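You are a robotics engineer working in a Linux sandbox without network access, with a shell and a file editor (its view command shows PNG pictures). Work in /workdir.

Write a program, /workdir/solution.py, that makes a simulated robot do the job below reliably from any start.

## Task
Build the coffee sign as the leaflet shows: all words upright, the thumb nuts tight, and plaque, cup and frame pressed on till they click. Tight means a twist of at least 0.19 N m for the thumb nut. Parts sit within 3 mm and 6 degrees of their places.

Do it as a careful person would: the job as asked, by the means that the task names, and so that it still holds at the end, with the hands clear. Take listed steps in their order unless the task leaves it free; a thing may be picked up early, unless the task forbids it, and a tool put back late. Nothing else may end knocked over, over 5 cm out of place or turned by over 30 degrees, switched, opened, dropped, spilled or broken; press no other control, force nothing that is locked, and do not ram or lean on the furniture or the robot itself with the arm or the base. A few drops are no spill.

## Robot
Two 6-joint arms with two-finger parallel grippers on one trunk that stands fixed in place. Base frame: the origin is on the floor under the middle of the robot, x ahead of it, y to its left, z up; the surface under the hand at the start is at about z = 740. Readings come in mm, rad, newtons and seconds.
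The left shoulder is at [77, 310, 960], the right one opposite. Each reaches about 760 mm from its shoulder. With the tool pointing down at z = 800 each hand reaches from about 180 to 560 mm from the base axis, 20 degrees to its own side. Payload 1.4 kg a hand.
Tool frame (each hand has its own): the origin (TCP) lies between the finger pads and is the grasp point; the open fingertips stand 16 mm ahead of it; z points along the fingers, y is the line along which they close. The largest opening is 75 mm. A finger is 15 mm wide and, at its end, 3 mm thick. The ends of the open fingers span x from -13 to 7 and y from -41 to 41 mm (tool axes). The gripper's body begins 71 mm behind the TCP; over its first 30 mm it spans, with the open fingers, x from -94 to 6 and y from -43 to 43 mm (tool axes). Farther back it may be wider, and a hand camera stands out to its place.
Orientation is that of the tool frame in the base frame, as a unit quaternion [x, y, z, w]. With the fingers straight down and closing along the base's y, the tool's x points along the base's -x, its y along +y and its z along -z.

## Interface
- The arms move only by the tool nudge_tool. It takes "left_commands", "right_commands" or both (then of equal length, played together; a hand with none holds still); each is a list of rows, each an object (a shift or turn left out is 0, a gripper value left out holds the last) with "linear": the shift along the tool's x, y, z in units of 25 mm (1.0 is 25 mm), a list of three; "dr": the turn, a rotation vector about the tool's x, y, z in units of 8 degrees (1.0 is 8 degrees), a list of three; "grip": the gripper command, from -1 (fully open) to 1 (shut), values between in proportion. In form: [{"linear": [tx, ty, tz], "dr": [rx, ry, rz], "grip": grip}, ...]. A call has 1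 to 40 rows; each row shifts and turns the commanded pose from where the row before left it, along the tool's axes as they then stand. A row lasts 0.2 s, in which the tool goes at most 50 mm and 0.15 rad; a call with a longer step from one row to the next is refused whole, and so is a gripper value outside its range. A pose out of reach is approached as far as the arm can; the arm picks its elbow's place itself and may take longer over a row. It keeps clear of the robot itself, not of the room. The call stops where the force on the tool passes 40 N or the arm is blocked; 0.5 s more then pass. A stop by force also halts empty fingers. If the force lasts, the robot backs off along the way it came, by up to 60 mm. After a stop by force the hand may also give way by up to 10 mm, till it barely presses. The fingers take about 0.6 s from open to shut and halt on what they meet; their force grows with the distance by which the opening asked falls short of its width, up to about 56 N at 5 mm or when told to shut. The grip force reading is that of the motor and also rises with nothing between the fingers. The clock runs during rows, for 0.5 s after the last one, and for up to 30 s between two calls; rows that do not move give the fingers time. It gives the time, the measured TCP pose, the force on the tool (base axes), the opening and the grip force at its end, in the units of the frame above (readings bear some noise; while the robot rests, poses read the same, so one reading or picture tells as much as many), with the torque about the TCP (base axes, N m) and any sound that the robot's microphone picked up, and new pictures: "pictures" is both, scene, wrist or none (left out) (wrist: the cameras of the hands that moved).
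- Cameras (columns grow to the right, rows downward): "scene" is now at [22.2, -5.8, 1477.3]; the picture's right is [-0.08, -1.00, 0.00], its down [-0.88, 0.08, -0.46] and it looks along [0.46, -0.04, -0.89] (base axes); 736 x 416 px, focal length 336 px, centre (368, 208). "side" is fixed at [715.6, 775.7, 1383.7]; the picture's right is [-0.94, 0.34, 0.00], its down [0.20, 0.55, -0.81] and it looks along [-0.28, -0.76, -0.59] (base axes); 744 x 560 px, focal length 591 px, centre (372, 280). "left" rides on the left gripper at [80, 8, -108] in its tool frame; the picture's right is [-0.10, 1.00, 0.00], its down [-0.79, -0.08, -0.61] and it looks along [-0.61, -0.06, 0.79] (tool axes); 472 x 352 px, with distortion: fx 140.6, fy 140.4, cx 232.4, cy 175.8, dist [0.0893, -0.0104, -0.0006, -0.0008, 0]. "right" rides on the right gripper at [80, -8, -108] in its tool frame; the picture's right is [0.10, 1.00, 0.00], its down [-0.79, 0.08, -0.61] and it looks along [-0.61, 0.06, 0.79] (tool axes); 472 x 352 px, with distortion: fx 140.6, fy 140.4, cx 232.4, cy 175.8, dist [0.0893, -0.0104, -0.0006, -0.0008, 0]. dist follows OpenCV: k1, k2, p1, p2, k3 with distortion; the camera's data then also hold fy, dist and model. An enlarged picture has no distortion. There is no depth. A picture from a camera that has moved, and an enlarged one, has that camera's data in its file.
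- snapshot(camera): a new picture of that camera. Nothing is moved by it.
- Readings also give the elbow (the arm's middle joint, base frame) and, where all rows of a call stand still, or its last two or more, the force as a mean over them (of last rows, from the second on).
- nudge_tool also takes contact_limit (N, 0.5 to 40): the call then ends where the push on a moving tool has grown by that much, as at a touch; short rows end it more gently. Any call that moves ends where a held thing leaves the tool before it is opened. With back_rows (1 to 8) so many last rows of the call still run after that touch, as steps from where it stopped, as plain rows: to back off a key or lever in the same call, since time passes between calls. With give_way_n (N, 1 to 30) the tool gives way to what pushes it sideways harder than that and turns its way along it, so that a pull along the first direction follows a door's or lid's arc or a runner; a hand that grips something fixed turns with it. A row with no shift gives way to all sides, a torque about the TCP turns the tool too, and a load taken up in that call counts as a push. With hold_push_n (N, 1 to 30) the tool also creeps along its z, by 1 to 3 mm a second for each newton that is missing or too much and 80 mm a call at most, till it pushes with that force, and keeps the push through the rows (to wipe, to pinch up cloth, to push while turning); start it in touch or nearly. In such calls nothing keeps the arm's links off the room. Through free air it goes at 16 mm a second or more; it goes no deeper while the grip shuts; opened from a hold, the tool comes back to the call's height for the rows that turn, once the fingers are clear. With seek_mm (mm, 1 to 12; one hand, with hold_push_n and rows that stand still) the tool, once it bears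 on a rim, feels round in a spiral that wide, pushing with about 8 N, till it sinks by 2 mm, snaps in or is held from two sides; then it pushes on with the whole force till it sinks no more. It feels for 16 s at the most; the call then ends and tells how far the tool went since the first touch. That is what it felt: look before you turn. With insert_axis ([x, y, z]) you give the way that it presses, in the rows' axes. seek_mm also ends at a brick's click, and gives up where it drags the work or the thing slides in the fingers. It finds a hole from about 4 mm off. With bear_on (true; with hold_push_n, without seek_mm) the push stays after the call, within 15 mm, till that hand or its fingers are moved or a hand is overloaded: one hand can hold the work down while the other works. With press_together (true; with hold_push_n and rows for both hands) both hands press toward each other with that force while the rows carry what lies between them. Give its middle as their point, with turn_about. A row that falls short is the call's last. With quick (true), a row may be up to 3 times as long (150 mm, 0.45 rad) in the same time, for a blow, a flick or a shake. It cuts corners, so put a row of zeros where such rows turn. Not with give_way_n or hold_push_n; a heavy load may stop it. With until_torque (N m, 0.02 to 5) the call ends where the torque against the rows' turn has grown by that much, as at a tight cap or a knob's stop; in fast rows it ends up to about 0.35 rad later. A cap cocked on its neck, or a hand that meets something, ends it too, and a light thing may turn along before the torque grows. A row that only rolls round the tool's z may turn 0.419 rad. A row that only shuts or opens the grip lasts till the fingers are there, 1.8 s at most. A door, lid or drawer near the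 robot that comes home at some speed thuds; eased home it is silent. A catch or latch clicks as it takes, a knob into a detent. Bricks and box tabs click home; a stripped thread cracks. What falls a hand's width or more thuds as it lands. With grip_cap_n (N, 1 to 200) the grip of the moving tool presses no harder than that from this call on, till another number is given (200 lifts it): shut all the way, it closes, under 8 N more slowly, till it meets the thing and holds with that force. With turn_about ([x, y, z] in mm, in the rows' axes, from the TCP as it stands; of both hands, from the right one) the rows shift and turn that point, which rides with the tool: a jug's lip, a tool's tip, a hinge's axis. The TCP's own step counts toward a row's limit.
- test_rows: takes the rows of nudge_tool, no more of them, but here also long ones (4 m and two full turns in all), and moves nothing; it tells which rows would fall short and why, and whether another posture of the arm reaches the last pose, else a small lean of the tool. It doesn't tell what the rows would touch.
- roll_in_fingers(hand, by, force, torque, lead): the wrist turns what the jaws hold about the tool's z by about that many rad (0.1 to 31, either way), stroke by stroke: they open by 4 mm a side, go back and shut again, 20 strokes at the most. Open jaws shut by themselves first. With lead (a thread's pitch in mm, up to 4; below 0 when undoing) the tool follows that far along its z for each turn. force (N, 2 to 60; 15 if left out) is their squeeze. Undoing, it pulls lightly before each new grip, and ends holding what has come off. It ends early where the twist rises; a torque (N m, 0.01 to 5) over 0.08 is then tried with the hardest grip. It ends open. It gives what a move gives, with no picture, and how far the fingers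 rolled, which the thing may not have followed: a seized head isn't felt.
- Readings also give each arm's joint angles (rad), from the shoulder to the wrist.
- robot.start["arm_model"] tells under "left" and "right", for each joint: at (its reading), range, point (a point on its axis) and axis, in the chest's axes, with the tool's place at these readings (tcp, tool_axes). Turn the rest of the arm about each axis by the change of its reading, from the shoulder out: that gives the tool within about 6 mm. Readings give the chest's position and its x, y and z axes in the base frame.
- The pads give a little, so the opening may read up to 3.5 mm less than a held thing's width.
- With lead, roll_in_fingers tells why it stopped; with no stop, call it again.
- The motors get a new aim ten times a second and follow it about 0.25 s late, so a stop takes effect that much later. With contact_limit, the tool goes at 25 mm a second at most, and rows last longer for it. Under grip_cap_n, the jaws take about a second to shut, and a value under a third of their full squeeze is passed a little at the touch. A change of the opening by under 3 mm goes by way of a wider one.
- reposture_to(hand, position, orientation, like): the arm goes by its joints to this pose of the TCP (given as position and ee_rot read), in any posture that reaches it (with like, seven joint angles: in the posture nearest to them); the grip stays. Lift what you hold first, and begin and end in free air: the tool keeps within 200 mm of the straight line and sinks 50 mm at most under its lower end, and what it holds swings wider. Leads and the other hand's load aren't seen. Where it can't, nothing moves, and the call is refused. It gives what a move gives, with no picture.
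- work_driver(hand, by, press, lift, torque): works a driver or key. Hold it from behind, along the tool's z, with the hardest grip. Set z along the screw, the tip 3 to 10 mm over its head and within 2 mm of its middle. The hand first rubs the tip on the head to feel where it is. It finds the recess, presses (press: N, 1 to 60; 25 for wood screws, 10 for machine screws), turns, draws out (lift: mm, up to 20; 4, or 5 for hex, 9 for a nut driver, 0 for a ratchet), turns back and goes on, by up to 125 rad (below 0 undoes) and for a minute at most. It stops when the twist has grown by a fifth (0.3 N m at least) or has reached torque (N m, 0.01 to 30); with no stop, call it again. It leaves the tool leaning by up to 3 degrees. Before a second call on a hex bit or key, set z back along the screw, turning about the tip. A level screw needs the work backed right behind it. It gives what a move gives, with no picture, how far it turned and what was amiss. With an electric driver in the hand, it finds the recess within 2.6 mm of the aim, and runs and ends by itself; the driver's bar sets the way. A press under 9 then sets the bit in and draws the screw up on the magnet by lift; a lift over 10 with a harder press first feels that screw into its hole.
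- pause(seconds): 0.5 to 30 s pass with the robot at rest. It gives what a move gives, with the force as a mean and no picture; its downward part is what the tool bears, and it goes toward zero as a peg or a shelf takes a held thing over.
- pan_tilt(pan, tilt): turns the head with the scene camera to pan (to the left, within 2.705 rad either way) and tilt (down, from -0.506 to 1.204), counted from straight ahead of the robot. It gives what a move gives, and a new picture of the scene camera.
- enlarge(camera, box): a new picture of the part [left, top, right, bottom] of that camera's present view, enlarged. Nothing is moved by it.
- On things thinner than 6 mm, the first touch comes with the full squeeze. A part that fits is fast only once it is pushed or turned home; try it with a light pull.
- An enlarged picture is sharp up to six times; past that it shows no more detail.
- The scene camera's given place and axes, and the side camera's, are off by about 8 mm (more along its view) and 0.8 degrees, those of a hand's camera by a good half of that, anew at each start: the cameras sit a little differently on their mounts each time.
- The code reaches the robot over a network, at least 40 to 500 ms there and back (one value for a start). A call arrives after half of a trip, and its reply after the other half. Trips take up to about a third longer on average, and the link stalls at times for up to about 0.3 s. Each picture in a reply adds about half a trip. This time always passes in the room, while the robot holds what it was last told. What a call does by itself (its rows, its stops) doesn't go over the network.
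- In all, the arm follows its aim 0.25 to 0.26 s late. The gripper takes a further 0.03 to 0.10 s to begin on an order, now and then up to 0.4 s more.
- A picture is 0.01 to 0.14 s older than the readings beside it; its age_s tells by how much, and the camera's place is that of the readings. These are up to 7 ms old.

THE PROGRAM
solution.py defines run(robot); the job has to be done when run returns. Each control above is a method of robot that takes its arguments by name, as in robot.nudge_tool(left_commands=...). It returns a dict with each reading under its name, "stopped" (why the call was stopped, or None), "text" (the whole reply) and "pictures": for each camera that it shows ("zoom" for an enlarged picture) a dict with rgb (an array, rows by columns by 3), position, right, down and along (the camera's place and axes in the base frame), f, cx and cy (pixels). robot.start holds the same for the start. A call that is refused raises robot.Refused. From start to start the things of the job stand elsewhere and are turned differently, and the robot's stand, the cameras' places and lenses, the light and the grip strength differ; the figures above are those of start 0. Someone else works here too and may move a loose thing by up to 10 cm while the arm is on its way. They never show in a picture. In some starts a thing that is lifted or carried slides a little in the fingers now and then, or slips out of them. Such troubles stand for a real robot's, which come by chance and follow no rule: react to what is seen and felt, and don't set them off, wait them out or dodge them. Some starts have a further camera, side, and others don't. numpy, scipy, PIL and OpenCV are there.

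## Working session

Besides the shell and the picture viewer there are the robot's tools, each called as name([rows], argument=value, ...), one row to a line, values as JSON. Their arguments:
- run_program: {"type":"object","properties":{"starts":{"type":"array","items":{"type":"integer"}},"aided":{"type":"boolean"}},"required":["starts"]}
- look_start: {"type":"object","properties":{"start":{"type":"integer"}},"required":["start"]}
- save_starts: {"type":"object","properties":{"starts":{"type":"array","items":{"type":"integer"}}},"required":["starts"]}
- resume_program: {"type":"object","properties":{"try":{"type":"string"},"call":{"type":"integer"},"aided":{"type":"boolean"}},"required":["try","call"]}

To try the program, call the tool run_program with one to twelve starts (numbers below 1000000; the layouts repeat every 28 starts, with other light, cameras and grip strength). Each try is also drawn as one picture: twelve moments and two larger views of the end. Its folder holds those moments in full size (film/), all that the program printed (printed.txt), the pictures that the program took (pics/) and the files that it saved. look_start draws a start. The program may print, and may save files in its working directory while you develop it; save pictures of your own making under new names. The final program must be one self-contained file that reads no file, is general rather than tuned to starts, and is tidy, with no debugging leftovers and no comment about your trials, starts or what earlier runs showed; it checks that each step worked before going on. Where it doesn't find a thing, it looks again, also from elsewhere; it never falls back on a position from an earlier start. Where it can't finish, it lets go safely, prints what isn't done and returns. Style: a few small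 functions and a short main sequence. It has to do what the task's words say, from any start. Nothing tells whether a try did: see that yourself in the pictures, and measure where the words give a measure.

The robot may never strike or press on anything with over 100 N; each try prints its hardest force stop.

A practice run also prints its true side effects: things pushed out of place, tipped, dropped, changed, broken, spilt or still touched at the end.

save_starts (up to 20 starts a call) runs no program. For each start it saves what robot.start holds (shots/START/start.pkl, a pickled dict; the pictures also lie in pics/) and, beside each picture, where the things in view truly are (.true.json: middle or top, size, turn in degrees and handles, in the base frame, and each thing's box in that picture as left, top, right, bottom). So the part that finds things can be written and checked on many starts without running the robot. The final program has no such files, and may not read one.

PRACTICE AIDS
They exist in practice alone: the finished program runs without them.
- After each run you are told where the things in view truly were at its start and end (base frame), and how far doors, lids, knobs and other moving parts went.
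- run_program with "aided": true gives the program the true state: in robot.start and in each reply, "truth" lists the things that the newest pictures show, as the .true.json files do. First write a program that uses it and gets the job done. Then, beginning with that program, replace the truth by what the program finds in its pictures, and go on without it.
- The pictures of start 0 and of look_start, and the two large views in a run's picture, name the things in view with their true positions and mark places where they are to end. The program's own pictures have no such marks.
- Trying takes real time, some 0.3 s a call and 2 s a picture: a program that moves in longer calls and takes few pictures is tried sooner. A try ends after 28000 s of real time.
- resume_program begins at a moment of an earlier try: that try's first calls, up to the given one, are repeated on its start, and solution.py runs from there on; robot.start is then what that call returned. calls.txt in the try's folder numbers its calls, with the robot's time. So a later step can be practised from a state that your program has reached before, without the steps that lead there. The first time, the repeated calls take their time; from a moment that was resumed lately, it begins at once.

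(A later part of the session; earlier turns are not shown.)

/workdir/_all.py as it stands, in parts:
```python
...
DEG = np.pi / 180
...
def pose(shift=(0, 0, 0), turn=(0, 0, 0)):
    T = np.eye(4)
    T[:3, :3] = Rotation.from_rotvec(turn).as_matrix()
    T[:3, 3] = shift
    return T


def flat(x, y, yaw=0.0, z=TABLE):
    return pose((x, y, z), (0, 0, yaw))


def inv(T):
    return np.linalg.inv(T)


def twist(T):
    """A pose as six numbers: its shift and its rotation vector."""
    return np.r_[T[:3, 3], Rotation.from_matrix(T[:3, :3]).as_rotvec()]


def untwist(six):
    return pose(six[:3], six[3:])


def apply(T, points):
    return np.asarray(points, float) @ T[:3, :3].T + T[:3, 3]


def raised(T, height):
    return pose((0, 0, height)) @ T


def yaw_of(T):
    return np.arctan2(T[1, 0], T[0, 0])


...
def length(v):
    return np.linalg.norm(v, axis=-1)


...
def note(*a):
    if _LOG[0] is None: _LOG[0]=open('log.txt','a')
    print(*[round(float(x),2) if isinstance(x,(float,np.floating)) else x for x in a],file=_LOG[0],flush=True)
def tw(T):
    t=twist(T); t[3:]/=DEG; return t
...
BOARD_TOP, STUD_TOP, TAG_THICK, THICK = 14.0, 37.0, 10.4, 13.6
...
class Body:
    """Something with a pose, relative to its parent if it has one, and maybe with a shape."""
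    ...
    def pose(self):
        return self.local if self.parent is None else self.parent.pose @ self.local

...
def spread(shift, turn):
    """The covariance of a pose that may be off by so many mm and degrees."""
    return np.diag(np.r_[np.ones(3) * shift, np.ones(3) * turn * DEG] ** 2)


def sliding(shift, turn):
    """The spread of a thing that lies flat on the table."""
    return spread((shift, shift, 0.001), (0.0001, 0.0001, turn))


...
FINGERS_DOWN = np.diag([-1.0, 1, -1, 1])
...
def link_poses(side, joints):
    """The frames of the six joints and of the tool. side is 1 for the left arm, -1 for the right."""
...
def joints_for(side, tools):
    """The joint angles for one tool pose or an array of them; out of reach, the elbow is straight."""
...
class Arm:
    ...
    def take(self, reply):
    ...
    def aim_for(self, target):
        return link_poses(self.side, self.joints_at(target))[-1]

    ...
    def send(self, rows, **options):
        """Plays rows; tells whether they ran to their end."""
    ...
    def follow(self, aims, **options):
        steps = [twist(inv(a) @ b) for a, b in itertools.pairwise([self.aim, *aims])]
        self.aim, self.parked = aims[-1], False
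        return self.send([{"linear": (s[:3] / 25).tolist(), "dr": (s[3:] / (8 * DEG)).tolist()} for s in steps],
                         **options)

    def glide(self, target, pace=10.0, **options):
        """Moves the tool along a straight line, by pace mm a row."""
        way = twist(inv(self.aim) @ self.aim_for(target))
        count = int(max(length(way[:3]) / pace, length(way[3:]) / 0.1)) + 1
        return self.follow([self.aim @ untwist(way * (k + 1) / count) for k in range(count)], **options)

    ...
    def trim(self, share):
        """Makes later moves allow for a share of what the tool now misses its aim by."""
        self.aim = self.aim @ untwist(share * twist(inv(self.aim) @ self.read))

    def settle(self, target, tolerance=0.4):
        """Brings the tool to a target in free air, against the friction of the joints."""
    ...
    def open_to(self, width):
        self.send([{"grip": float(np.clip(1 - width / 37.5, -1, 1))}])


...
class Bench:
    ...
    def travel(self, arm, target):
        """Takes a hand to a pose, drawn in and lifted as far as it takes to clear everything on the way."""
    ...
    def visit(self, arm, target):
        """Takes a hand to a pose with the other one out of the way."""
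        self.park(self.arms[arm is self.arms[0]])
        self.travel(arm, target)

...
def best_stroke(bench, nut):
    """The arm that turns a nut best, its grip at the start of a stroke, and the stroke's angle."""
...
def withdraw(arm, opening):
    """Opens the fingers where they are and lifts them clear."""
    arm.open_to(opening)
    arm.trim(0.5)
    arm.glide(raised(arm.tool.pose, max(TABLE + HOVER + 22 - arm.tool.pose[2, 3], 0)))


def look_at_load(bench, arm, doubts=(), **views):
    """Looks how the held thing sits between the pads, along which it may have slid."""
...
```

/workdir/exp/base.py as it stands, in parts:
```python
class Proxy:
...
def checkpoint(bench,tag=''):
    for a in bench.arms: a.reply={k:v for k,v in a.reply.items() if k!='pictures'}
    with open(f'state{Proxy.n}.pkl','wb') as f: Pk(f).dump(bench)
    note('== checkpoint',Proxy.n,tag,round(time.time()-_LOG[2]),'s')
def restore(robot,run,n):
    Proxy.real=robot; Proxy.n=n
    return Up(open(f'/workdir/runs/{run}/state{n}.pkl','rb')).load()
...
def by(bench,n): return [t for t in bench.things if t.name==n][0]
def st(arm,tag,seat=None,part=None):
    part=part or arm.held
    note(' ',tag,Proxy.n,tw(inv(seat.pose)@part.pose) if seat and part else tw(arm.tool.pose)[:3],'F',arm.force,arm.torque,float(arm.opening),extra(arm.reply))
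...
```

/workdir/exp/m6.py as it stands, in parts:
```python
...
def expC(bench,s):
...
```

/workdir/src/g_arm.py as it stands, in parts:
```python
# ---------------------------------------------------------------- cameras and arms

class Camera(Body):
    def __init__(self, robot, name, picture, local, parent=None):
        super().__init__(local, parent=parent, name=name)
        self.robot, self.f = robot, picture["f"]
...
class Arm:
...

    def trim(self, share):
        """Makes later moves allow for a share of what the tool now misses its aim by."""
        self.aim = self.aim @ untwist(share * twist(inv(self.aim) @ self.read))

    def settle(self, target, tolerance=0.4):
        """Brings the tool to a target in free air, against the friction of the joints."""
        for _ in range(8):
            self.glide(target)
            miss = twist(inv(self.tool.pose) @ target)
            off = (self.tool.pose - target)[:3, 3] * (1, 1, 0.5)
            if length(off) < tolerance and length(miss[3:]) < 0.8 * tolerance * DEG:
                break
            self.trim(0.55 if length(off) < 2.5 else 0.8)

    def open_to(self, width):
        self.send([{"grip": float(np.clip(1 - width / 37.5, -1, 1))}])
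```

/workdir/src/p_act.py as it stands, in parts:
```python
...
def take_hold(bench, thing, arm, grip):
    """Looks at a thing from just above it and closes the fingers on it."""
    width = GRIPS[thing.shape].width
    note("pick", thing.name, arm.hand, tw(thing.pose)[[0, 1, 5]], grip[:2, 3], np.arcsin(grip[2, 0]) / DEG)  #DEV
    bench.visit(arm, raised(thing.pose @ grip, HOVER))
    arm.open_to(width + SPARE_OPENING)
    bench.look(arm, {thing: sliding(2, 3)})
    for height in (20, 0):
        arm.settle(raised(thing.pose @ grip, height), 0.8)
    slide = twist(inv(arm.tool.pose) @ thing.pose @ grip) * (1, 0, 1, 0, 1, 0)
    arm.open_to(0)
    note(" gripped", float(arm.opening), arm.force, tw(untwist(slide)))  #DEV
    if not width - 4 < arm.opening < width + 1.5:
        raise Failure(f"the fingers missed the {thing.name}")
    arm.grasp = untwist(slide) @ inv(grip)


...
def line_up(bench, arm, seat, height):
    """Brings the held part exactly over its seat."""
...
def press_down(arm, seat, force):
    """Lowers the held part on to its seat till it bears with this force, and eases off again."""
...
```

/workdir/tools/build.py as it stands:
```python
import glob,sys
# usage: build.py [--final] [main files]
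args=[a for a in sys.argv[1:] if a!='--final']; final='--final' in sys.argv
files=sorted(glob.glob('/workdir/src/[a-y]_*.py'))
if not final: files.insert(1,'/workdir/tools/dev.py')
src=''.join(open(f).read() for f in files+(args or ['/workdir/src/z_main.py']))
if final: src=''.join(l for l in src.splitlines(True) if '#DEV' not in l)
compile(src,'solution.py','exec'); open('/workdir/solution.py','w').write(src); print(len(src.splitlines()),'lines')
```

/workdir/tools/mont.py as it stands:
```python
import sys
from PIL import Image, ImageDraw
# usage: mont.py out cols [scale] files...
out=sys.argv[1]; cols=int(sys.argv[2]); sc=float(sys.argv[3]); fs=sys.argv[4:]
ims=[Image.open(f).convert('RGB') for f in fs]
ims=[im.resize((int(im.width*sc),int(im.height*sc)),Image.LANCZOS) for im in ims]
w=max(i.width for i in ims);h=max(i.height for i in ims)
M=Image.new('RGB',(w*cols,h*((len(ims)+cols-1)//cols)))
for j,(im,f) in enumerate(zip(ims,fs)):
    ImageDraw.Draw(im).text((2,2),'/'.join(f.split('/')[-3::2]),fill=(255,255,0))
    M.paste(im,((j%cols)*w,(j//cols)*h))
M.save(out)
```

View /tmp/m.png

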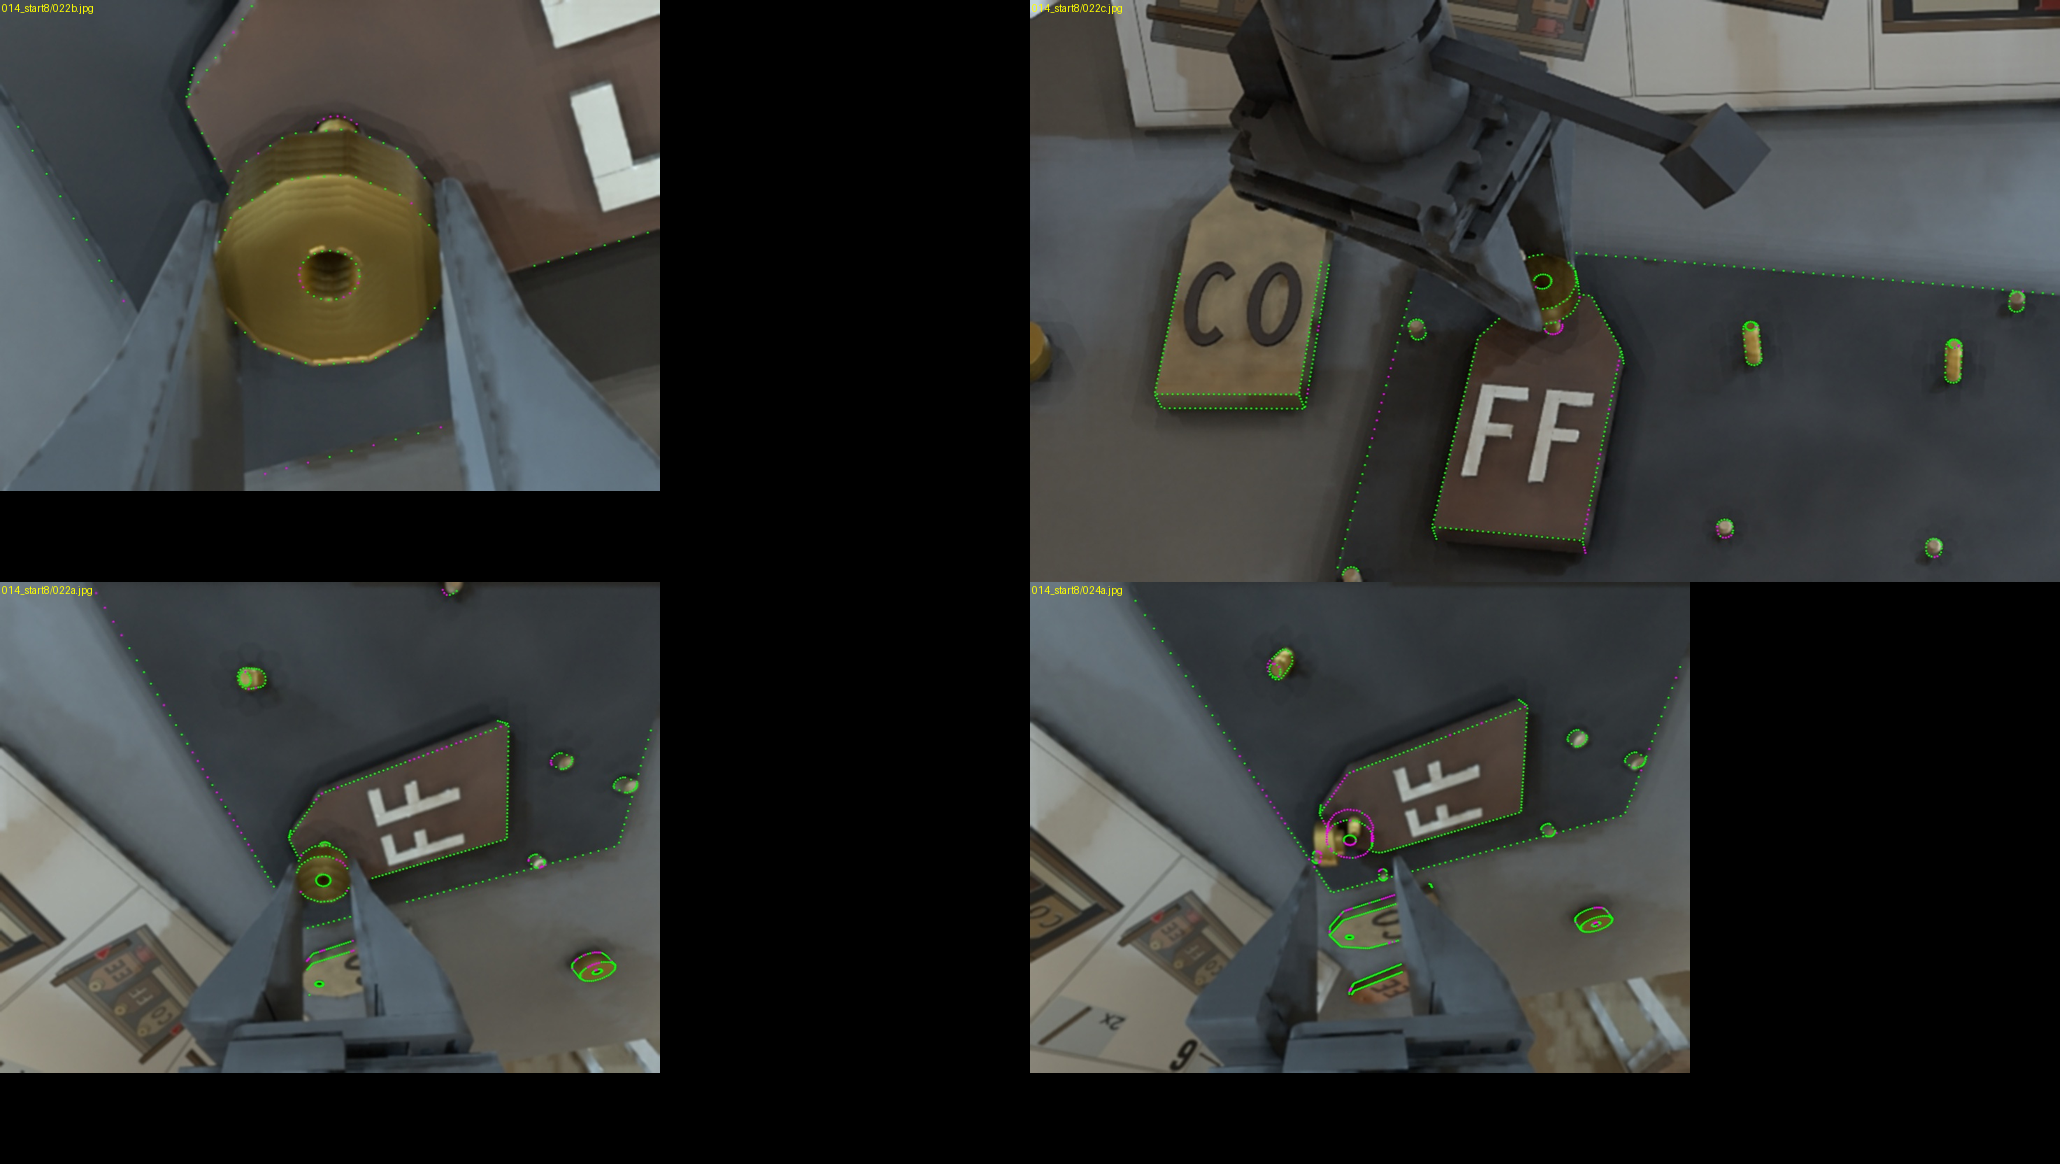

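```bash
cd /workdir && grep checkpoint runs/014_start8/log.txt; tail -12 runs/014_start8/calls.txt | cut -c1-200; cat > exp/m7.py <<'EOF'
def run(robot):
    bench=restore(robot,'014_start8',117); Proxy.n=115
    arm=bench.arms[0]; nut=by(bench,'nut0'); seat=Body(nut.local,parent=bench.board)
    arm.take(robot.start); arm.aim=arm.read; arm.held=nut; nut.parent=arm.tool; nut.local=arm.grasp
    st(arm,'start',seat)
    down=(-arm.read[2,:3]).tolist()
    arm.send([{}]*5,hold_push_n=5,seek_mm=4,insert_axis=down); st(arm,'seek',seat); arm.trim(1)
    corners=apply(nut.pose,nut.shape.corners)
    look_at_load(bench,arm,{bench.board:sliding(1.5,1)},from_above=corners,close_up=corners); st(arm,'seen',seat)
    if (inv(seat.pose)@nut.pose)[2,3]>3: return
    arm.held,nut.parent,nut.local=None,bench.board,seat.local; withdraw(arm,40); checkpoint(bench)
    arm,grip,angle=best_stroke(bench,nut); note('stroke',arm.hand,angle/DEG,np.arcsin(grip[2,0])/DEG); y0=yaw_of(nut.pose)
    at=lambda a,dz=0:flat(*nut.pose[:2,3],y0-a,nut.pose[2,3]+dz)@grip
    now=lambda:-tw(inv(at(angle/2)@inv(grip))@arm.tool.pose@inv(grip))[5]*DEG+angle/2
    bench.visit(arm,at(0,25))
    def look():
        bench.look(arm,{nut:spread((.2,.2,1.5),(.5,.5,8)),bench.board:sliding(3,3)}); z=nut.local[2,3]
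        note('nut',tw(nut.local),'board',tw(bench.board.pose)[[0,1,5]]); nut.local=flat(-78,57,yaw_of(nut.local),z); checkpoint(bench)
        arm.play=np.eye(4); arm.settle(at(0,.5),.8); arm.open_to(0)
    def back():
        a=now(); arm.open_to(42); arm.trim(1); arm.follow([arm.aim_for(at(y,1)) for y in np.linspace(a,0,int(a/.13)+2)]); look()
    def fine(limit,n=99):
        out=[]; c=0
        for y in range(2,90,2):
            arm.heard=''; arm.follow([arm.aim_for(at(y*DEG,.5))]); out.append(f"{y}:{now()/DEG:.1f}/{arm.torque[2]:.2f}{arm.heard}")
            c+=arm.torque[2]>.15
            if arm.torque[2]>limit or c>=n: break
        note(' '.join(out)); return c
    look()
    for k in range(24):
        near=nut.local[2,3]<25.8
        ok=arm.follow([arm.aim_for(at(y,-2 if nut.local[2,3]>29.5 else 0)) for y in np.linspace(0,angle,int(angle/(.05 if near else .13))+2)[1:]],until_torque=0.12); note('turn',now()/DEG,arm.force,arm.torque,arm.heard)
        back()
        if not ok and nut.local[2,3]<25.2: break
    fine(.5,8); back()
    R=bench.arms[1]; R.open_to(0)
    T=bench.board.pose@flat(105,-75,150*DEG,BOARD_TOP)@pose(turn=(0,-25*DEG,0))@FINGERS_DOWN@pose((-6.5,0,-16))
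    bench.travel(R,raised(T,40)); R.settle(raised(T,3),1); R.send([{}]*8,hold_push_n=20,bear_on=True); st(R,'bear')
    checkpoint(bench)
    fine(1.6,30); back(); fine(1.6,8)
EOF
python3 tools/build.py exp/base.py exp/m7.py
```

```text
== checkpoint 30  48 s
== checkpoint 60  81 s
== checkpoint 117  123 s
108 134.4 s enlarge
109 134.5 s enlarge
110 135.8 s nudge_tool
111 135.8 s enlarge
112 135.9 s enlarge
113 136.0 s enlarge
114 139.6 s nudge_tool
115 140.7 s nudge_tool
116 141.7 s nudge_tool
117 142.7 s nudge_tool
118 144.5 s nudge_tool
119 144.6 s enlarge
1077 lines
```

resume_program(try="014_start8", call=115, aided=true)

```text
start 8: the program ran to its end; ended at 158 s after 4 calls; force stops 0; side effects: cs nut0 is still touched; picture: runs/015_start8/film.png
truly, at the start (base frame, mm): sign board middle [444.0, 61.0, 758.0], turned -96.0 degrees; letter tag middle [540.0, 259.0, 745.0], turned -90.0 degrees; letter tag middle [320.0, 468.0, 745.0], turned -95.0 degrees; letter tag middle [596.0, 396.0, 745.0], turned -74.0 degrees; long frame rail middle [458.0, -124.0, 747.0], turned 175.0 degrees; short frame rail middle [480.0, -231.0, 747.0], turned -95.0 degrees; long frame rail middle [496.0, -186.0, 747.0], turned 3.0 degrees; short frame rail middle [550.0, -293.0, 747.0], turned 99.0 degrees; word plaque middle [274.0, 108.0, 747.0], turned -68.0 degrees; cup ornament middle [347.0, -326.0, 747.0], turned 63.0 degrees; thumb nut middle [296.0, 278.0, 747.0], turned 26.0 degrees; thumb nut middle [360.0, 340.0, 747.0], turned -103.0 degrees; thumb nut middle [506.0, 346.0, 747.0], turned 74.0 degrees; partition wall middle [331.0, -443.0, 783.0], turned -90.0 degrees; end wall middle [386.0, -443.0, 787.0], turned -90.0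 degrees; leaflet middle [727.0, 116.0, 873.0], turned -87.0 degrees
truly, at the end (base frame, mm): sign board middle [444.0, 61.0, 758.0], turned -96.0 degrees; letter tag middle [540.0, 259.0, 745.0], turned -90.0 degrees; letter tag middle [471.0, 137.0, 759.0], turned -95.0 degrees; letter tag middle [596.0, 396.0, 745.0], turned -74.0 degrees; long frame rail middle [458.0, -124.0, 747.0], turned 175.0 degrees; short frame rail middle [480.0, -231.0, 747.0], turned -95.0 degrees; long frame rail middle [496.0, -186.0, 747.0], turned 3.0 degrees; short frame rail middle [550.0, -293.0, 747.0], turned 99.0 degrees; word plaque middle [274.0, 108.0, 747.0], turned -68.0 degrees; cup ornament middle [347.0, -326.0, 747.0], turned 63.0 degrees; thumb nut middle [511.0, 132.0, 784.0], turned 54.0 degrees; thumb nut middle [360.0, 340.0, 747.0], turned -103.0 degrees; thumb nut middle [506.0, 346.0, 747.0], turned 74.0 degrees; leaflet middle [727.0, 116.0, 873.0], turned -87.0 degrees; partition wall middle [331.0, -443.0, 783.0], turned -90.0 degrees; porch railing middle [331.0, -557.0, 767.0], turned -90.0 degrees
```

```bash
cd /workdir && tools/lg 015_start8; python3 tools/mont.py /tmp/m.png 2 0.5 runs/015_start8/dbg/001b.jpg runs/015_start8/dbg/001c.jpg
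```

```text
 start 115 [0.59 -1.63 5.74 -0.52 0.11 0.18] F [3.3 -0.7 1. ] [-0.01 0.05 -0.04] 24.6 
 seek 116 [1.21 -1.84 4.34 -0.01 0.53 -0.48] F [2.4 -0.5 7.5] [0.06 0.07 0.02] 24.6 the left tool went since the first touch: [0.3, -0.4, -0.1]
 look left #1 [0.4 -0.09 -1.36 0.13 0.18 0.03] board0:0.79 nut0:0.87
 in hand [0.2 -0.14 -0.36 -0.13 -0.05 -0.01]
 seen 119 [0.58 -2.11 6.08 -0.04 0.65 -0.51] F [2.4 -0.5 7.5] [0.06 0.07 0.02] 24.6 the left tool went since the first touch: [0.3, -0.4, -0.1]
```

View /tmp/m.png

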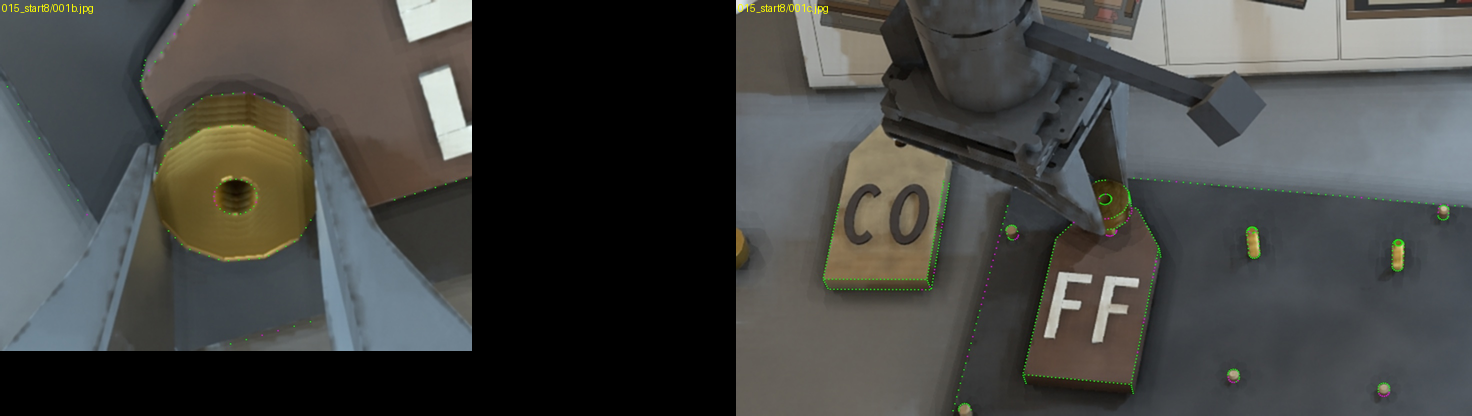

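```bash
cd /workdir && cat > exp/m8.py <<'EOF'
def approach(arm,aim,h=10,pace=1.5,d=(0.01,0,0,0,0.03,0.03)):
    up=raised(aim,h); aside=link_poses(arm.side,joints_for(arm.side,up)+d)[-1]
    arm.follow([raised(arm.aim,h),aside,aside,up@untwist(twist(inv(up)@aside)*.6),up@untwist(twist(inv(up)@aside)*.3)]+[raised(aim,z) for z in np.linspace(h,0,int(h/pace)+1)])
def run(robot):
    bench=restore(robot,'014_start8',117); Proxy.n=115
    arm=bench.arms[0]; nut=by(bench,'nut0'); seat=Body(nut.local,parent=bench.board)
    arm.take(robot.start); arm.aim=arm.read; arm.held=nut; nut.parent=arm.tool; nut.local=arm.grasp
    arm.glide(raised(arm.tool.pose,20))
    def rep(tag,target,look=True):
        if look:
            corners=apply(nut.pose,nut.shape.corners); e=arm.errors.copy(); D=arm.doubt.copy()
            look_at_load(bench,arm,{bench.board:sliding(.01,.01)}); 
        note(tag,'J',(joints_for(arm.side,arm.read)-joints_for(arm.side,arm.aim))/DEG,'read',(arm.read-arm.aim)[:3,3],'seen',(nut.pose-target)[:3,3])
    for where,h in (((0,0,0),18),((-150,-150,0),18)):
        target=pose(where)@raised(seat.pose,h); aim=arm.aim_for(target@inv(nut.local)); arm.glide(target@inv(nut.local),pace=20)
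        for k in range(3): approach(arm,aim); rep('same',target)
        for k in range(4):
            aim=target@inv(nut.pose)@aim; approach(arm,aim); rep('corr',target)
        for z in (3,6,9):
            arm.follow([raised(aim,-z+1.5),raised(aim,-z)]); rep('down',raised(target,-z))
        for k in range(4): approach(arm,aim,pace=.7); rep('slow',target,False)
        for k in range(4): approach(arm,aim,pace=3); rep('fast',target,False)
EOF
python3 tools/build.py exp/base.py exp/m8.py
```

```text
1059 lines
```

resume_program(try="014_start8", call=115, aided=true)

```text
start 8: the program ran to its end; ended at 255 s after 59 calls; force stops 0; side effects: cs nut0 is still touched; picture: runs/016_start8/film.png
truly, at the start (base frame, mm): sign board middle [444.0, 61.0, 758.0], turned -96.0 degrees; letter tag middle [540.0, 259.0, 745.0], turned -90.0 degrees; letter tag middle [320.0, 468.0, 745.0], turned -95.0 degrees; letter tag middle [596.0, 396.0, 745.0], turned -74.0 degrees; long frame rail middle [458.0, -124.0, 747.0], turned 175.0 degrees; short frame rail middle [480.0, -231.0, 747.0], turned -95.0 degrees; long frame rail middle [496.0, -186.0, 747.0], turned 3.0 degrees; short frame rail middle [550.0, -293.0, 747.0], turned 99.0 degrees; word plaque middle [274.0, 108.0, 747.0], turned -68.0 degrees; cup ornament middle [347.0, -326.0, 747.0], turned 63.0 degrees; thumb nut middle [296.0, 278.0, 747.0], turned 26.0 degrees; thumb nut middle [360.0, 340.0, 747.0], turned -103.0 degrees; thumb nut middle [506.0, 346.0, 747.0], turned 74.0 degrees; partition wall middle [331.0, -443.0, 783.0], turned -90.0 degrees; end wall middle [386.0, -443.0, 787.0], turned -90.0 degrees; leaflet middle [727.0, 116.0, 873.0], turned -87.0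 degrees
truly, at the end (base frame, mm): sign board middle [444.0, 61.0, 758.0], turned -96.0 degrees; letter tag middle [540.0, 259.0, 745.0], turned -90.0 degrees; letter tag middle [471.0, 137.0, 759.0], turned -95.0 degrees; letter tag middle [596.0, 396.0, 745.0], turned -74.0 degrees; long frame rail middle [458.0, -124.0, 747.0], turned 175.0 degrees; short frame rail middle [480.0, -231.0, 747.0], turned -95.0 degrees; long frame rail middle [496.0, -186.0, 747.0], turned 3.0 degrees; short frame rail middle [550.0, -293.0, 747.0], turned 99.0 degrees; word plaque middle [274.0, 108.0, 747.0], turned -68.0 degrees; cup ornament middle [347.0, -326.0, 747.0], turned 63.0 degrees; thumb nut middle [359.0, -19.0, 796.0], turned 54.0 degrees; thumb nut middle [360.0, 340.0, 747.0], turned -103.0 degrees; partition wall middle [331.0, -443.0, 783.0], turned -90.0 degrees; porch railing middle [331.0, -557.0, 767.0], turned -90.0 degrees; model bed middle [281.0, -675.0, 758.0], turned -95.0 degrees; entrance wall middle [386.0, -557.0, 787.0], turned -90.0 degrees
```

```bash
cd /workdir && tools/lg 016_start8 look "in hand"
```

```text
same J [-0.03 -0.27 -0.08 0.3 0.5 0.37] read [0.5 1.13 2.16] seen [0.56 1.89 2.58]
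same J [-0.05 0.11 -0.54 0.63 0.56 0.3 ] read [0.5 1.13 1.06] seen [0.28 2.16 1. ]
same J [0.06 0.07 -0.39 0.41 0.33 0.29] read [0.8 1.23 0.86] seen [0.53 2.12 0.61]
corr J [0.06 0.12 -0.41 0.35 0.28 0.12] read [0.89 1.14 0.55] seen [0.16 0.05 -0.44]
corr J [0.07 0.24 -0.46 0.39 0.29 0.1 ] read [0.66 1.25 -0.2 ] seen [-0.34 -0.53 -0.64]
corr J [0.01 0.23 -0.57 0.52 0.48 0.35] read [0.88 1.3 0.16] seen [0.25 0.66 0.07]
corr J [0.17 0.4 -0.92 0.7 0.33 0.13] read [1.73 1.96 0.43] seen [0.85 0.39 -0.25]
down J [0.13 0.45 -0.9 0.71 0.24 0.17] read [1.33 1.46 0.03] seen [0.51 0.52 -0.5 ]
down J [0.08 0.18 -0.67 0.51 0.34 0.22] read [1.63 1.26 1.13] seen [0.99 0.41 0.68]
down J [0.12 0.32 -0.73 0.59 0.33 0.18] read [1.33 1.66 0.23] seen [0.4 0.64 -0.31]
slow J [0.05 0.21 -0.69 0.59 0.41 0.15] read [1.23 1.36 0.93] seen [0.43 0.35 0.41]
slow J [0.03 0.25 -0.8 0.57 0.34 0.27] read [1.73 0.76 1.13] seen [0.95 -0.28 0.6 ]
slow J [-0.03 0.49 -1.33 1.11 0.56 0.17] read [1.53 0.96 1.23] seen [0.68 0.02 0.69]
slow J [-0.01 0.23 -1.09 0.88 0.34 0.31] read [1.93 0.36 2.53] seen [1.17 -0.68 2. ]
fast J [-0.08 0.39 -1.23 1.09 0.4 0.38] read [1.23 0.16 1.73] seen [0.38 -0.84 1.2 ]
fast J [0.01 0.31 -1.17 1.04 0.33 0.29] read [1.53 0.66 2.23] seen [0.71 -0.37 1.7 ]
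fast J [0.03 0.21 -1.22 1.03 0.34 0.27] read [2.13 0.66 3.23] seen [1.37 -0.38 2.7 ]
fast J [0.05 0.22 -0.94 0.81 0.25 0.16] read [1.43 0.76 2.03] seen [0.63 -0.31 1.51]
same J [-0.02 0.07 -0.93 1.07 0.61 0.16] read [1.99 0.49 2.58] seen [3.11 0.28 4.46]
same J [0.25 0.04 -0.57 0.53 0.07 0.06] read [2.49 0.69 1.88] seen [3.1 0.36 3.64]
same J [0.23 -0.07 -0.45 0.49 0.18 0.08] read [2.39 0.99 2.08] seen [3.28 1.14 3.7 ]
corr J [0.2 0.15 -0.79 0.66 0.41 -0.07] read [3.18 0.81 1.72] seen [1. -0.22 -0.28]
corr J [0.22 -0.01 -0.35 0.29 0.19 -0.02] read [2.33 0.89 1.33] seen [-0.66 -0.17 -0.42]
corr J [0.25 0.16 -0.63 0.48 0.35 -0.01] read [3.21 1.08 1.13] seen [0.64 0.22 -0.25]
corr J [0.3 0.16 -0.6 0.42 0.32 0.06] read [3.45 1.2 0.98] seen [-0.05 -0.11 -0.23]
down J [0.31 0.18 -0.59 0.42 0.21 0.05] read [3.25 1.1 0.88] seen [-0.2 0.12 -0.2 ]
down J [0.27 0.11 -0.52 0.42 0.21 0.09] read [2.85 1. 1.08] seen [-0.37 0.18 -0.14]
down J [0.26 0.02 -0.28 0.27 0.21 0.1 ] read [2.35 1.4 0.78] seen [-0.57 0.43 -0.48]
slow J [0.27 0.18 -0.53 0.34 0.31 -0.16] read [3.05 1.2 0.58] seen [0.21 0.22 -0.66]
slow J [0.05 0.48 -1.24 1.16 0.54 0.05] read [2.55 0.4 0.98] seen [-0.34 -0.42 -0.27]
slow J [0.1 0.4 -1.09 0.81 0.23 -0.08] read [2.65 -0.5 1.28] seen [-0.24 -1.46 0.03]
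slow J [0.08 0.32 -0.89 0.67 0.35 -0.06] read [2.45 -0.1 0.98] seen [-0.41 -1.04 -0.26]
fast J [0.07 0.32 -1.07 0.71 0.43 0.04] read [3.35 -0.6 1.68] seen [0.55 -1.55 0.43]
fast J [0.1 0.32 -1.15 0.83 0.21 0.17] read [3.15 -0.9 2.08] seen [0.3 -1.89 0.83]
fast J [0.05 0.36 -1.14 0.78 0.21 0.13] read [2.85 -1.2 1.78] seen [-0.01 -2.19 0.53]
fast J [0.12 0.5 -1.37 1.02 0.12 -0.01] read [3.05 -1. 1.78] seen [0.14 -1.98 0.53]
```

```bash
cd /workdir && python3 - <<'EOF'
p='src/g_arm.py'; s=open(p).read()
a=s.index('    def trim(self, share):'); b=s.index('    def open_to(')
s=s[:a]+'''    def trim(self, share):
        """Makes later moves allow for a share of what the tool now misses its aim by."""
        self.aim = self.aim @ untwist(share * twist(inv(self.aim) @ self.read))

    def settle(self, target, tolerance=0.4):
        """Brings the tool to a target in free air, always from above and from one side, for the joints' friction."""
        aim = self.aim_for(target)
        aside = [link_poses(self.side, joints_for(self.side, raised(aim, 8)) + share * DETOUR)[-1]
                 for share in (1, 1, 0.6, 0.3)]
        for _ in range(7):
            self.follow([raised(self.aim, max(aim[2, 3] + 8 - self.aim[2, 3], 0)), *aside,
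                         *(raised(aim, height) for height in np.linspace(8, 0, 6))])
            off = (self.tool.pose - target)[:3, 3] * (1, 1, 0.4)
            if length(off) < tolerance and length(twist(inv(self.tool.pose) @ target)[3:]) < tolerance * DEG:
                break
            self.trim(0.7 if length(off) < 1.5 else 1)

'''+s[b:]
s=s.replace('''# ---------------------------------------------------------------- cameras and arms
''','''# ---------------------------------------------------------------- cameras and arms

DETOUR = np.array([0.009, 0, 0, 0, 0.02, 0.02])     # takes up the slack of the joints that a descent leaves still

''')
open(p,'w').write(s)
p='src/p_act.py'; s=open(p).read()
s=s.replace('''    for height in (20, 0):
        arm.settle(raised(thing.pose @ grip, height), 0.8)
''','''    arm.settle(raised(thing.pose @ grip, 17), 1.0)
    arm.glide(thing.pose @ grip, pace=3)
''')
open(p,'w').write(s)
p='exp/m7.py'; s=open(p).read()
a=s.index("    down=(-arm"); b=s.index("    arm.held,nut.parent,nut.local=None")
s=s[:a]+'''    for k in range(4):
        arm.glide(raised(arm.tool.pose,10)); line_up(bench,arm,seat,9); press_down(arm,seat,5); st(arm,'eased',seat)
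        corners=apply(nut.pose,nut.shape.corners)
        look_at_load(bench,arm,{bench.board:sliding(1.5,1)},from_above=corners,close_up=corners); st(arm,'seen',seat)
        if (inv(seat.pose)@nut.pose)[2,3]<3: break
'''+s[b:]
open(p,'w').write(s)
EOF
python3 tools/build.py exp/base.py exp/m7.py
```

```text
1083 lines
```

resume_program(try="014_start8", call=115, aided=true)

```text
start 8: the program ran to its end; ended at 532 s after 189 calls; force stops 0; side effects: cs board is still touched; cs nut0 is still touched; picture: runs/017_start8/film.png
truly, at the start (base frame, mm): sign board middle [444.0, 61.0, 758.0], turned -96.0 degrees; letter tag middle [540.0, 259.0, 745.0], turned -90.0 degrees; letter tag middle [320.0, 468.0, 745.0], turned -95.0 degrees; letter tag middle [596.0, 396.0, 745.0], turned -74.0 degrees; long frame rail middle [458.0, -124.0, 747.0], turned 175.0 degrees; short frame rail middle [480.0, -231.0, 747.0], turned -95.0 degrees; long frame rail middle [496.0, -186.0, 747.0], turned 3.0 degrees; short frame rail middle [550.0, -293.0, 747.0], turned 99.0 degrees; word plaque middle [274.0, 108.0, 747.0], turned -68.0 degrees; cup ornament middle [347.0, -326.0, 747.0], turned 63.0 degrees; thumb nut middle [296.0, 278.0, 747.0], turned 26.0 degrees; thumb nut middle [360.0, 340.0, 747.0], turned -103.0 degrees; thumb nut middle [506.0, 346.0, 747.0], turned 74.0 degrees; partition wall middle [331.0, -443.0, 783.0], turned -90.0 degrees; end wall middle [386.0, -443.0, 787.0], turned -90.0 degrees; leaflet middle [727.0, 116.0, 873.0], turned -87.0 degrees
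truly, at the end (base frame, mm): sign board middle [453.0, 65.0, 758.0], turned -99.0 degrees; letter tag middle [540.0, 259.0, 745.0], turned -90.0 degrees; letter tag middle [485.0, 139.0, 759.0], turned -99.0 degrees; letter tag middle [596.0, 396.0, 745.0], turned -74.0 degrees; long frame rail middle [458.0, -124.0, 747.0], turned 175.0 degrees; short frame rail middle [480.0, -231.0, 747.0], turned -95.0 degrees; long frame rail middle [496.0, -186.0, 747.0], turned 3.0 degrees; short frame rail middle [550.0, -293.0, 747.0], turned 99.0 degrees; word plaque middle [274.0, 108.0, 747.0], turned -68.0 degrees; cup ornament middle [347.0, -326.0, 747.0], turned 63.0 degrees; thumb nut middle [522.0, 133.0, 772.0], turned -3.0 degrees; thumb nut middle [360.0, 340.0, 747.0], turned -103.0 degrees; leaflet middle [727.0, 116.0, 873.0], turned -87.0 degrees; end wall middle [386.0, -443.0, 787.0], turned -90.0 degrees; partition wall middle [331.0, -443.0, 783.0], turned -90.0 degrees
```

```bash
cd /workdir; tools/lg 017_start8 look "in hand"
```

```text
 start 115 [0.59 -1.63 5.74 -0.52 0.11 0.18] F [3.3 -0.7 1. ] [-0.01 0.05 -0.04] 24.6 
 miss [0.4 -0.37 4.71 0.05 0.1 0.23]
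 miss [0.01 -0.3 1.17 -0.38 0.04 -0.01]
 press 2 [-0.09 -0.1 -0.45 -0.23 0.11 -0.01] [-4.2 1.5 3.4] 
 pressed 5 [-0.32 0.05 -1.05 -0.08 0.18 -0. ] [-3. 1.5 7.9] 
 eased 131 [0.23 0.13 -0.25 -0.23 0.11 -0.01] F [-2.1 0.5 2.9] [0.14 0.14 0.01] 24.6 
 seen 134 [-0.07 0.05 0.26 0.02 0.27 0.04] F [-2.1 0.5 2.9] [0.14 0.14 0.01] 24.6 
stroke left 180.0 -10.0
nut [-78. 56.89 30.73 0.26 -0.14 150.59] board [446.02 60.49 -95.39]
turn 179.74 [3. -1.2 4. ] [-0.15 -0.42 0.1 ] 
nut [-77.97 56.97 30.81 0.48 0.05 151.78] board [445.89 60.9 -95.52]
turn 179.5 [-1.4 -0.4 4.6] [-0.14 -0.5 0.08] 
nut [-77.96 56.96 30.25 0.42 0. 151.69] board [446.01 60.99 -95.62]
turn 179.75 [-7.4 2.2 2.1] [-0.02 -0.47 0.05] 
nut [-77.97 56.95 29.98 0.29 -0.01 152.38] board [446.46 61.19 -95.62]
turn 179.74 [-2.5 0.7 2.6] [0.05 -0.02 0.05] 
nut [-77.99 56.89 29.44 0.24 -0.12 152.36] board [446.66 61.11 -95.68]
turn 179.98 [5.2 -3.6 4.2] [0.19 0.2 0.07] 
nut [-77.99 56.91 29.09 0.33 -0.1 153.57] board [446.79 61.52 -95.66]
turn 179.89 [-6.5 1. -0.9] [-0.01 -0.17 0.06] 
nut [-77.99 56.88 28.52 0.37 -0.07 154.61] board [447.59 61.71 -96.2 ]
turn 179.72 [5.7 -2.4 -0.5] [0.05 0.04 0.04] 
nut [-77.98 56.91 27.92 0.36 -0.13 154.83] board [449.31 63.25 -96.54]
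turn 179.73 [-6.6 2.8 1.3] [-0.19 -0.29 0.06] 
nut [-78. 56.88 27.34 0.38 -0.11 155.61] board [450.77 64.23 -97.29]
turn 179.92 [3.4 -1.6 0.7] [-0.04 -0.45 0.03] 
nut [-77.99 56.87 26.73 0.35 -0.1 156.48] board [451.17 63.85 -97.22]
turn 179.6 [-2. 0.5 0.4] [-0.08 -0.36 0.11] 
nut [-77.98 56.92 26.17 0.48 -0.05 156.76] board [451.28 64.18 -97.44]
turn 179.71 [4.8 -2.7 2.9] [0.06 0.21 0.03] 
nut [-77.96 56.97 25.69 0.43 0.02 158.17] board [451.62 64.11 -97.4 ]
turn 179.83 [0.2 0.4 0.4] [-0.02 -0.41 0.03] 
nut [-77.97 56.97 25.21 0.46 0. 158.91] board [452.78 64.74 -98.17]
STOP stopped in row 9 (left hand): the torque grew by the amount asked; the commanded pose is now the measured one
turn 22.31 [1.4 0.9 1.4] [-0.08 -0.1 -0.05] 
nut [-77.97 56.96 25.15 0.47 0.05 160.1 ] board [452.78 64.16 -98.38]
2:0.6/0.12 4:2.4/0.19 6:4.2/0.26 8:5.9/0.23 10:7.9/0.26 12:9.8/0.29 14:11.7/0.31 16:13.5/0.41 18:15.1/0.36
nut [-77.96 57. 25.11 0.48 0.02 158.71] board [453.36 64.16 -99.03]
 bear 259 [362.24 -26.48 768.64] F [-6.1 -5.9 21.9] [-0.07 -0.07 0.02] 0.0 
2:0.7/0.21 4:2.6/0.26 6:4.5/0.33 8:6.3/0.32 10:7.8/0.47 12:9.4/0.45 14:11.5/0.47 16:13.1/0.58 18:15.0/0.53 20:16.9/0.60 22:18.9/0.57 24:20.6/0.60 26:22.2/0.74 28:24.2/0.68 30:26.0/0.77 32:27.8/0.83 34:29.5/0.78 36:31.5/0.78 38:33.2/0.88 40:35.0/0.85 42:37.1/0.85 44:39.1/0.91 46:41.5/0.80 48:43.5/0.77 50:46.0/0.73 52:48.3/0.73 54:50.5/0.61 56:53.1/0.60 58:55.0/0.53 60:57.3/0.54
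nut [-77.96 57.04 25.63 0.41 0.16 158.95] board [453.42 65.38 -99.15]
2:0.1/0.31 4:0.7/0.50 6:1.6/0.77 8:3.1/0.81 10:4.7/0.85 12:6.9/0.88 14:9.4/0.80 16:11.3/0.82
```

```bash
cd /workdir && ls runs/014_start10/*.pkl; cat > exp/m9.py <<'EOF'
def run(robot):
    bench=restore(robot,'014_start10',30); Proxy.n=34
    for a in bench.arms: a.take(robot.start); a.aim=a.read; a.parked=False
    by(bench,'short0').local=flat(367,-115,72*DEG)
    expC(bench,10)
EOF
python3 tools/build.py exp/base.py exp/m6.py exp/m9.py
```

```text
runs/014_start10/state30.pkl
1109 lines
```

resume_program(try="014_start10", call=34, aided=true)

```text
start 10: the program crashed; ended at 215 s after 57 calls; force stops 0; side effects: none; picture: runs/018_start10/film.png
truly, at the start (base frame, mm): sign board middle [557.0, 72.0, 758.0], turned -93.0 degrees; letter tag middle [554.0, 267.0, 745.0], turned -95.0 degrees; letter tag middle [704.0, 435.0, 745.0], turned 156.0 degrees; letter tag middle [550.0, 357.0, 745.0], turned -106.0 degrees; long frame rail middle [535.0, -114.0, 747.0], turned 8.0 degrees; short frame rail middle [334.0, -52.0, 747.0], turned -17.0 degrees; long frame rail middle [503.0, -189.0, 747.0], turned 5.0 degrees; short frame rail middle [535.0, -340.0, 747.0], turned 99.0 degrees; word plaque middle [410.0, 264.0, 747.0], turned 178.0 degrees; cup ornament middle [470.0, -243.0, 747.0], turned -179.0 degrees; thumb nut middle [341.0, 488.0, 747.0], turned -24.0 degrees; thumb nut middle [366.0, 94.0, 747.0], turned -68.0 degrees; thumb nut middle [417.0, 335.0, 747.0], turned 23.0 degrees; partition wall middle [431.0, -443.0, 783.0], turned -90.0 degrees; end wall middle [486.0, -443.0, 787.0], turned -90.0 degrees; porch railing middle [431.0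, -557.0, 767.0], turned -90.0 degrees
truly, at the end (base frame, mm): sign board middle [441.0, 62.0, 758.0], turned -82.0 degrees; letter tag middle [554.0, 267.0, 745.0], turned -95.0 degrees; letter tag middle [704.0, 435.0, 745.0], turned 156.0 degrees; letter tag middle [481.0, 355.0, 745.0], turned -106.0 degrees; long frame rail middle [535.0, -114.0, 747.0], turned 8.0 degrees; short frame rail middle [496.0, -287.0, 747.0], turned -90.0 degrees; long frame rail middle [503.0, -189.0, 747.0], turned 5.0 degrees; short frame rail middle [535.0, -340.0, 747.0], turned 99.0 degrees; word plaque middle [410.0, 264.0, 747.0], turned 178.0 degrees; cup ornament middle [470.0, -243.0, 747.0], turned -179.0 degrees; thumb nut middle [341.0, 488.0, 747.0], turned -24.0 degrees; thumb nut middle [432.0, 433.0, 747.0], turned 0.0 degrees; thumb nut middle [414.0, 333.0, 747.0], turned 29.0 degrees; partition wall middle [431.0, -443.0, 783.0], turned -90.0 degrees; porch railing middle [431.0, -557.0, 767.0], turned -90.0 degrees; model bed middle [381.0, -675.0, 758.0], turned -95.0 degrees
Traceback (most recent call last):
  File "solution.py", line 1109, in run
    expC(bench,10)
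    ~~~~^^^^^^^^^^
  File "solution.py", line 1102, in expC
    arm.glide(raised(goal@grip,2),pace=3,hold_push_n=4,insert_axis=down); st(arm,'drag'); arm.trim(1); withdraw(arm,0); tag.local=goal; bench.look(arm,{tag:sliding(5,5)}); note(tw(goal),tw(tag.pose))
                                                                                                                                        ~~~~~~~~~~^^^^^^^^^^^^^^^^^^^^^^^^
  File "solution.py", line 771, in look
    raise Failure(f"the {thing.name} is not where it should be")
<run_path>.Failure: the tag2 is not where it should be
```

```bash
cd /workdir; tools/lg 018_start10 "in hand"
```

```text
stopover 1.02 2.13
pick short0 right [367. -115. 72.] [1. 0.] 0.0
 look right #1 [-0.2 -0.34 -1.31 -0. 0.07 0.1 ] short0:0.96
 gripped 14.0 [-0.1 -0.2 -0.2] [0.54 -0. 0.6 0. 0.12 0. ]
put short0 [496. -288. 0.]
 look right #2 [-1.06 -0.59 0.83 -0.08 -0.06 0.17] short0:0.89
 look right #3 [-0.35 1.42 0.59 0.03 -0.01 -0.12] short0:0.96
stopover 0.09 1.96
pick nut1 left [365.7 93.78 -68.01] [0.97 0.26] 0.0
 look left #4 [-0.29 -0.3 0.02 -0.07 0.05 0.02] nut1:0.75
 gripped 24.7 [0.7 -1.6 1.4] [-1.42 0. -0.89 0. -0.14 0. ]
put nut1 [432. 432. 0.]
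 look left #5 [1.17 1.44 -0.08 -0.14 -0.07 -0.12] nut1:0.83
 look left #6 [-0.1 0.32 0.34 -0.03 0.06 0.02] nut1:0.78
pick board0 left [556.41 72.2 -92.31] [-4.12 52.88] -37.0
 look left #7 [4.05 -0.52 1.21 0.17 0.2 0.08] board0:0.87
 gripped 5.1 [-6. 1.5 2.3] [0.35 0. 0.45 0. -0.02 -0. ]
 dragged 77 [491.04 73.08 774.3 ] F [5.5 0.3 -0.1] [-0.22 0.28 0.05] 5.0 
 poor #8 [0.24424297692403849]
 look left #9 [0.23 1.4 -0.75 -0.32 -0.03 -0.07] cup0:0.59 short1:0.42 board0:0.86
[430. 71.99 740. -0. 0. -92.59] [440.76 62.6 740. 0. 0. -81.75]
-50.0
 look left #10 [1.79 -0. 1.17 0.02 0.08 -0.1 ] tag2:0.75
 press 87 [702.35 432.32 764.42] F [0.9 1. 3.4] [-0.04 -0.01 0.03] 0.0 
 drag 88 [639.7 433.78 757.39] F [5.6 0.6 7.1] [-0.46 1.35 0.21] 0.0 
 poor #11 [0.1352203868690253]
 look left #12 [1.12 -0.08 1.02 -0.03 0.24 -0.02] tag0:0.00 tag2:0.26
```

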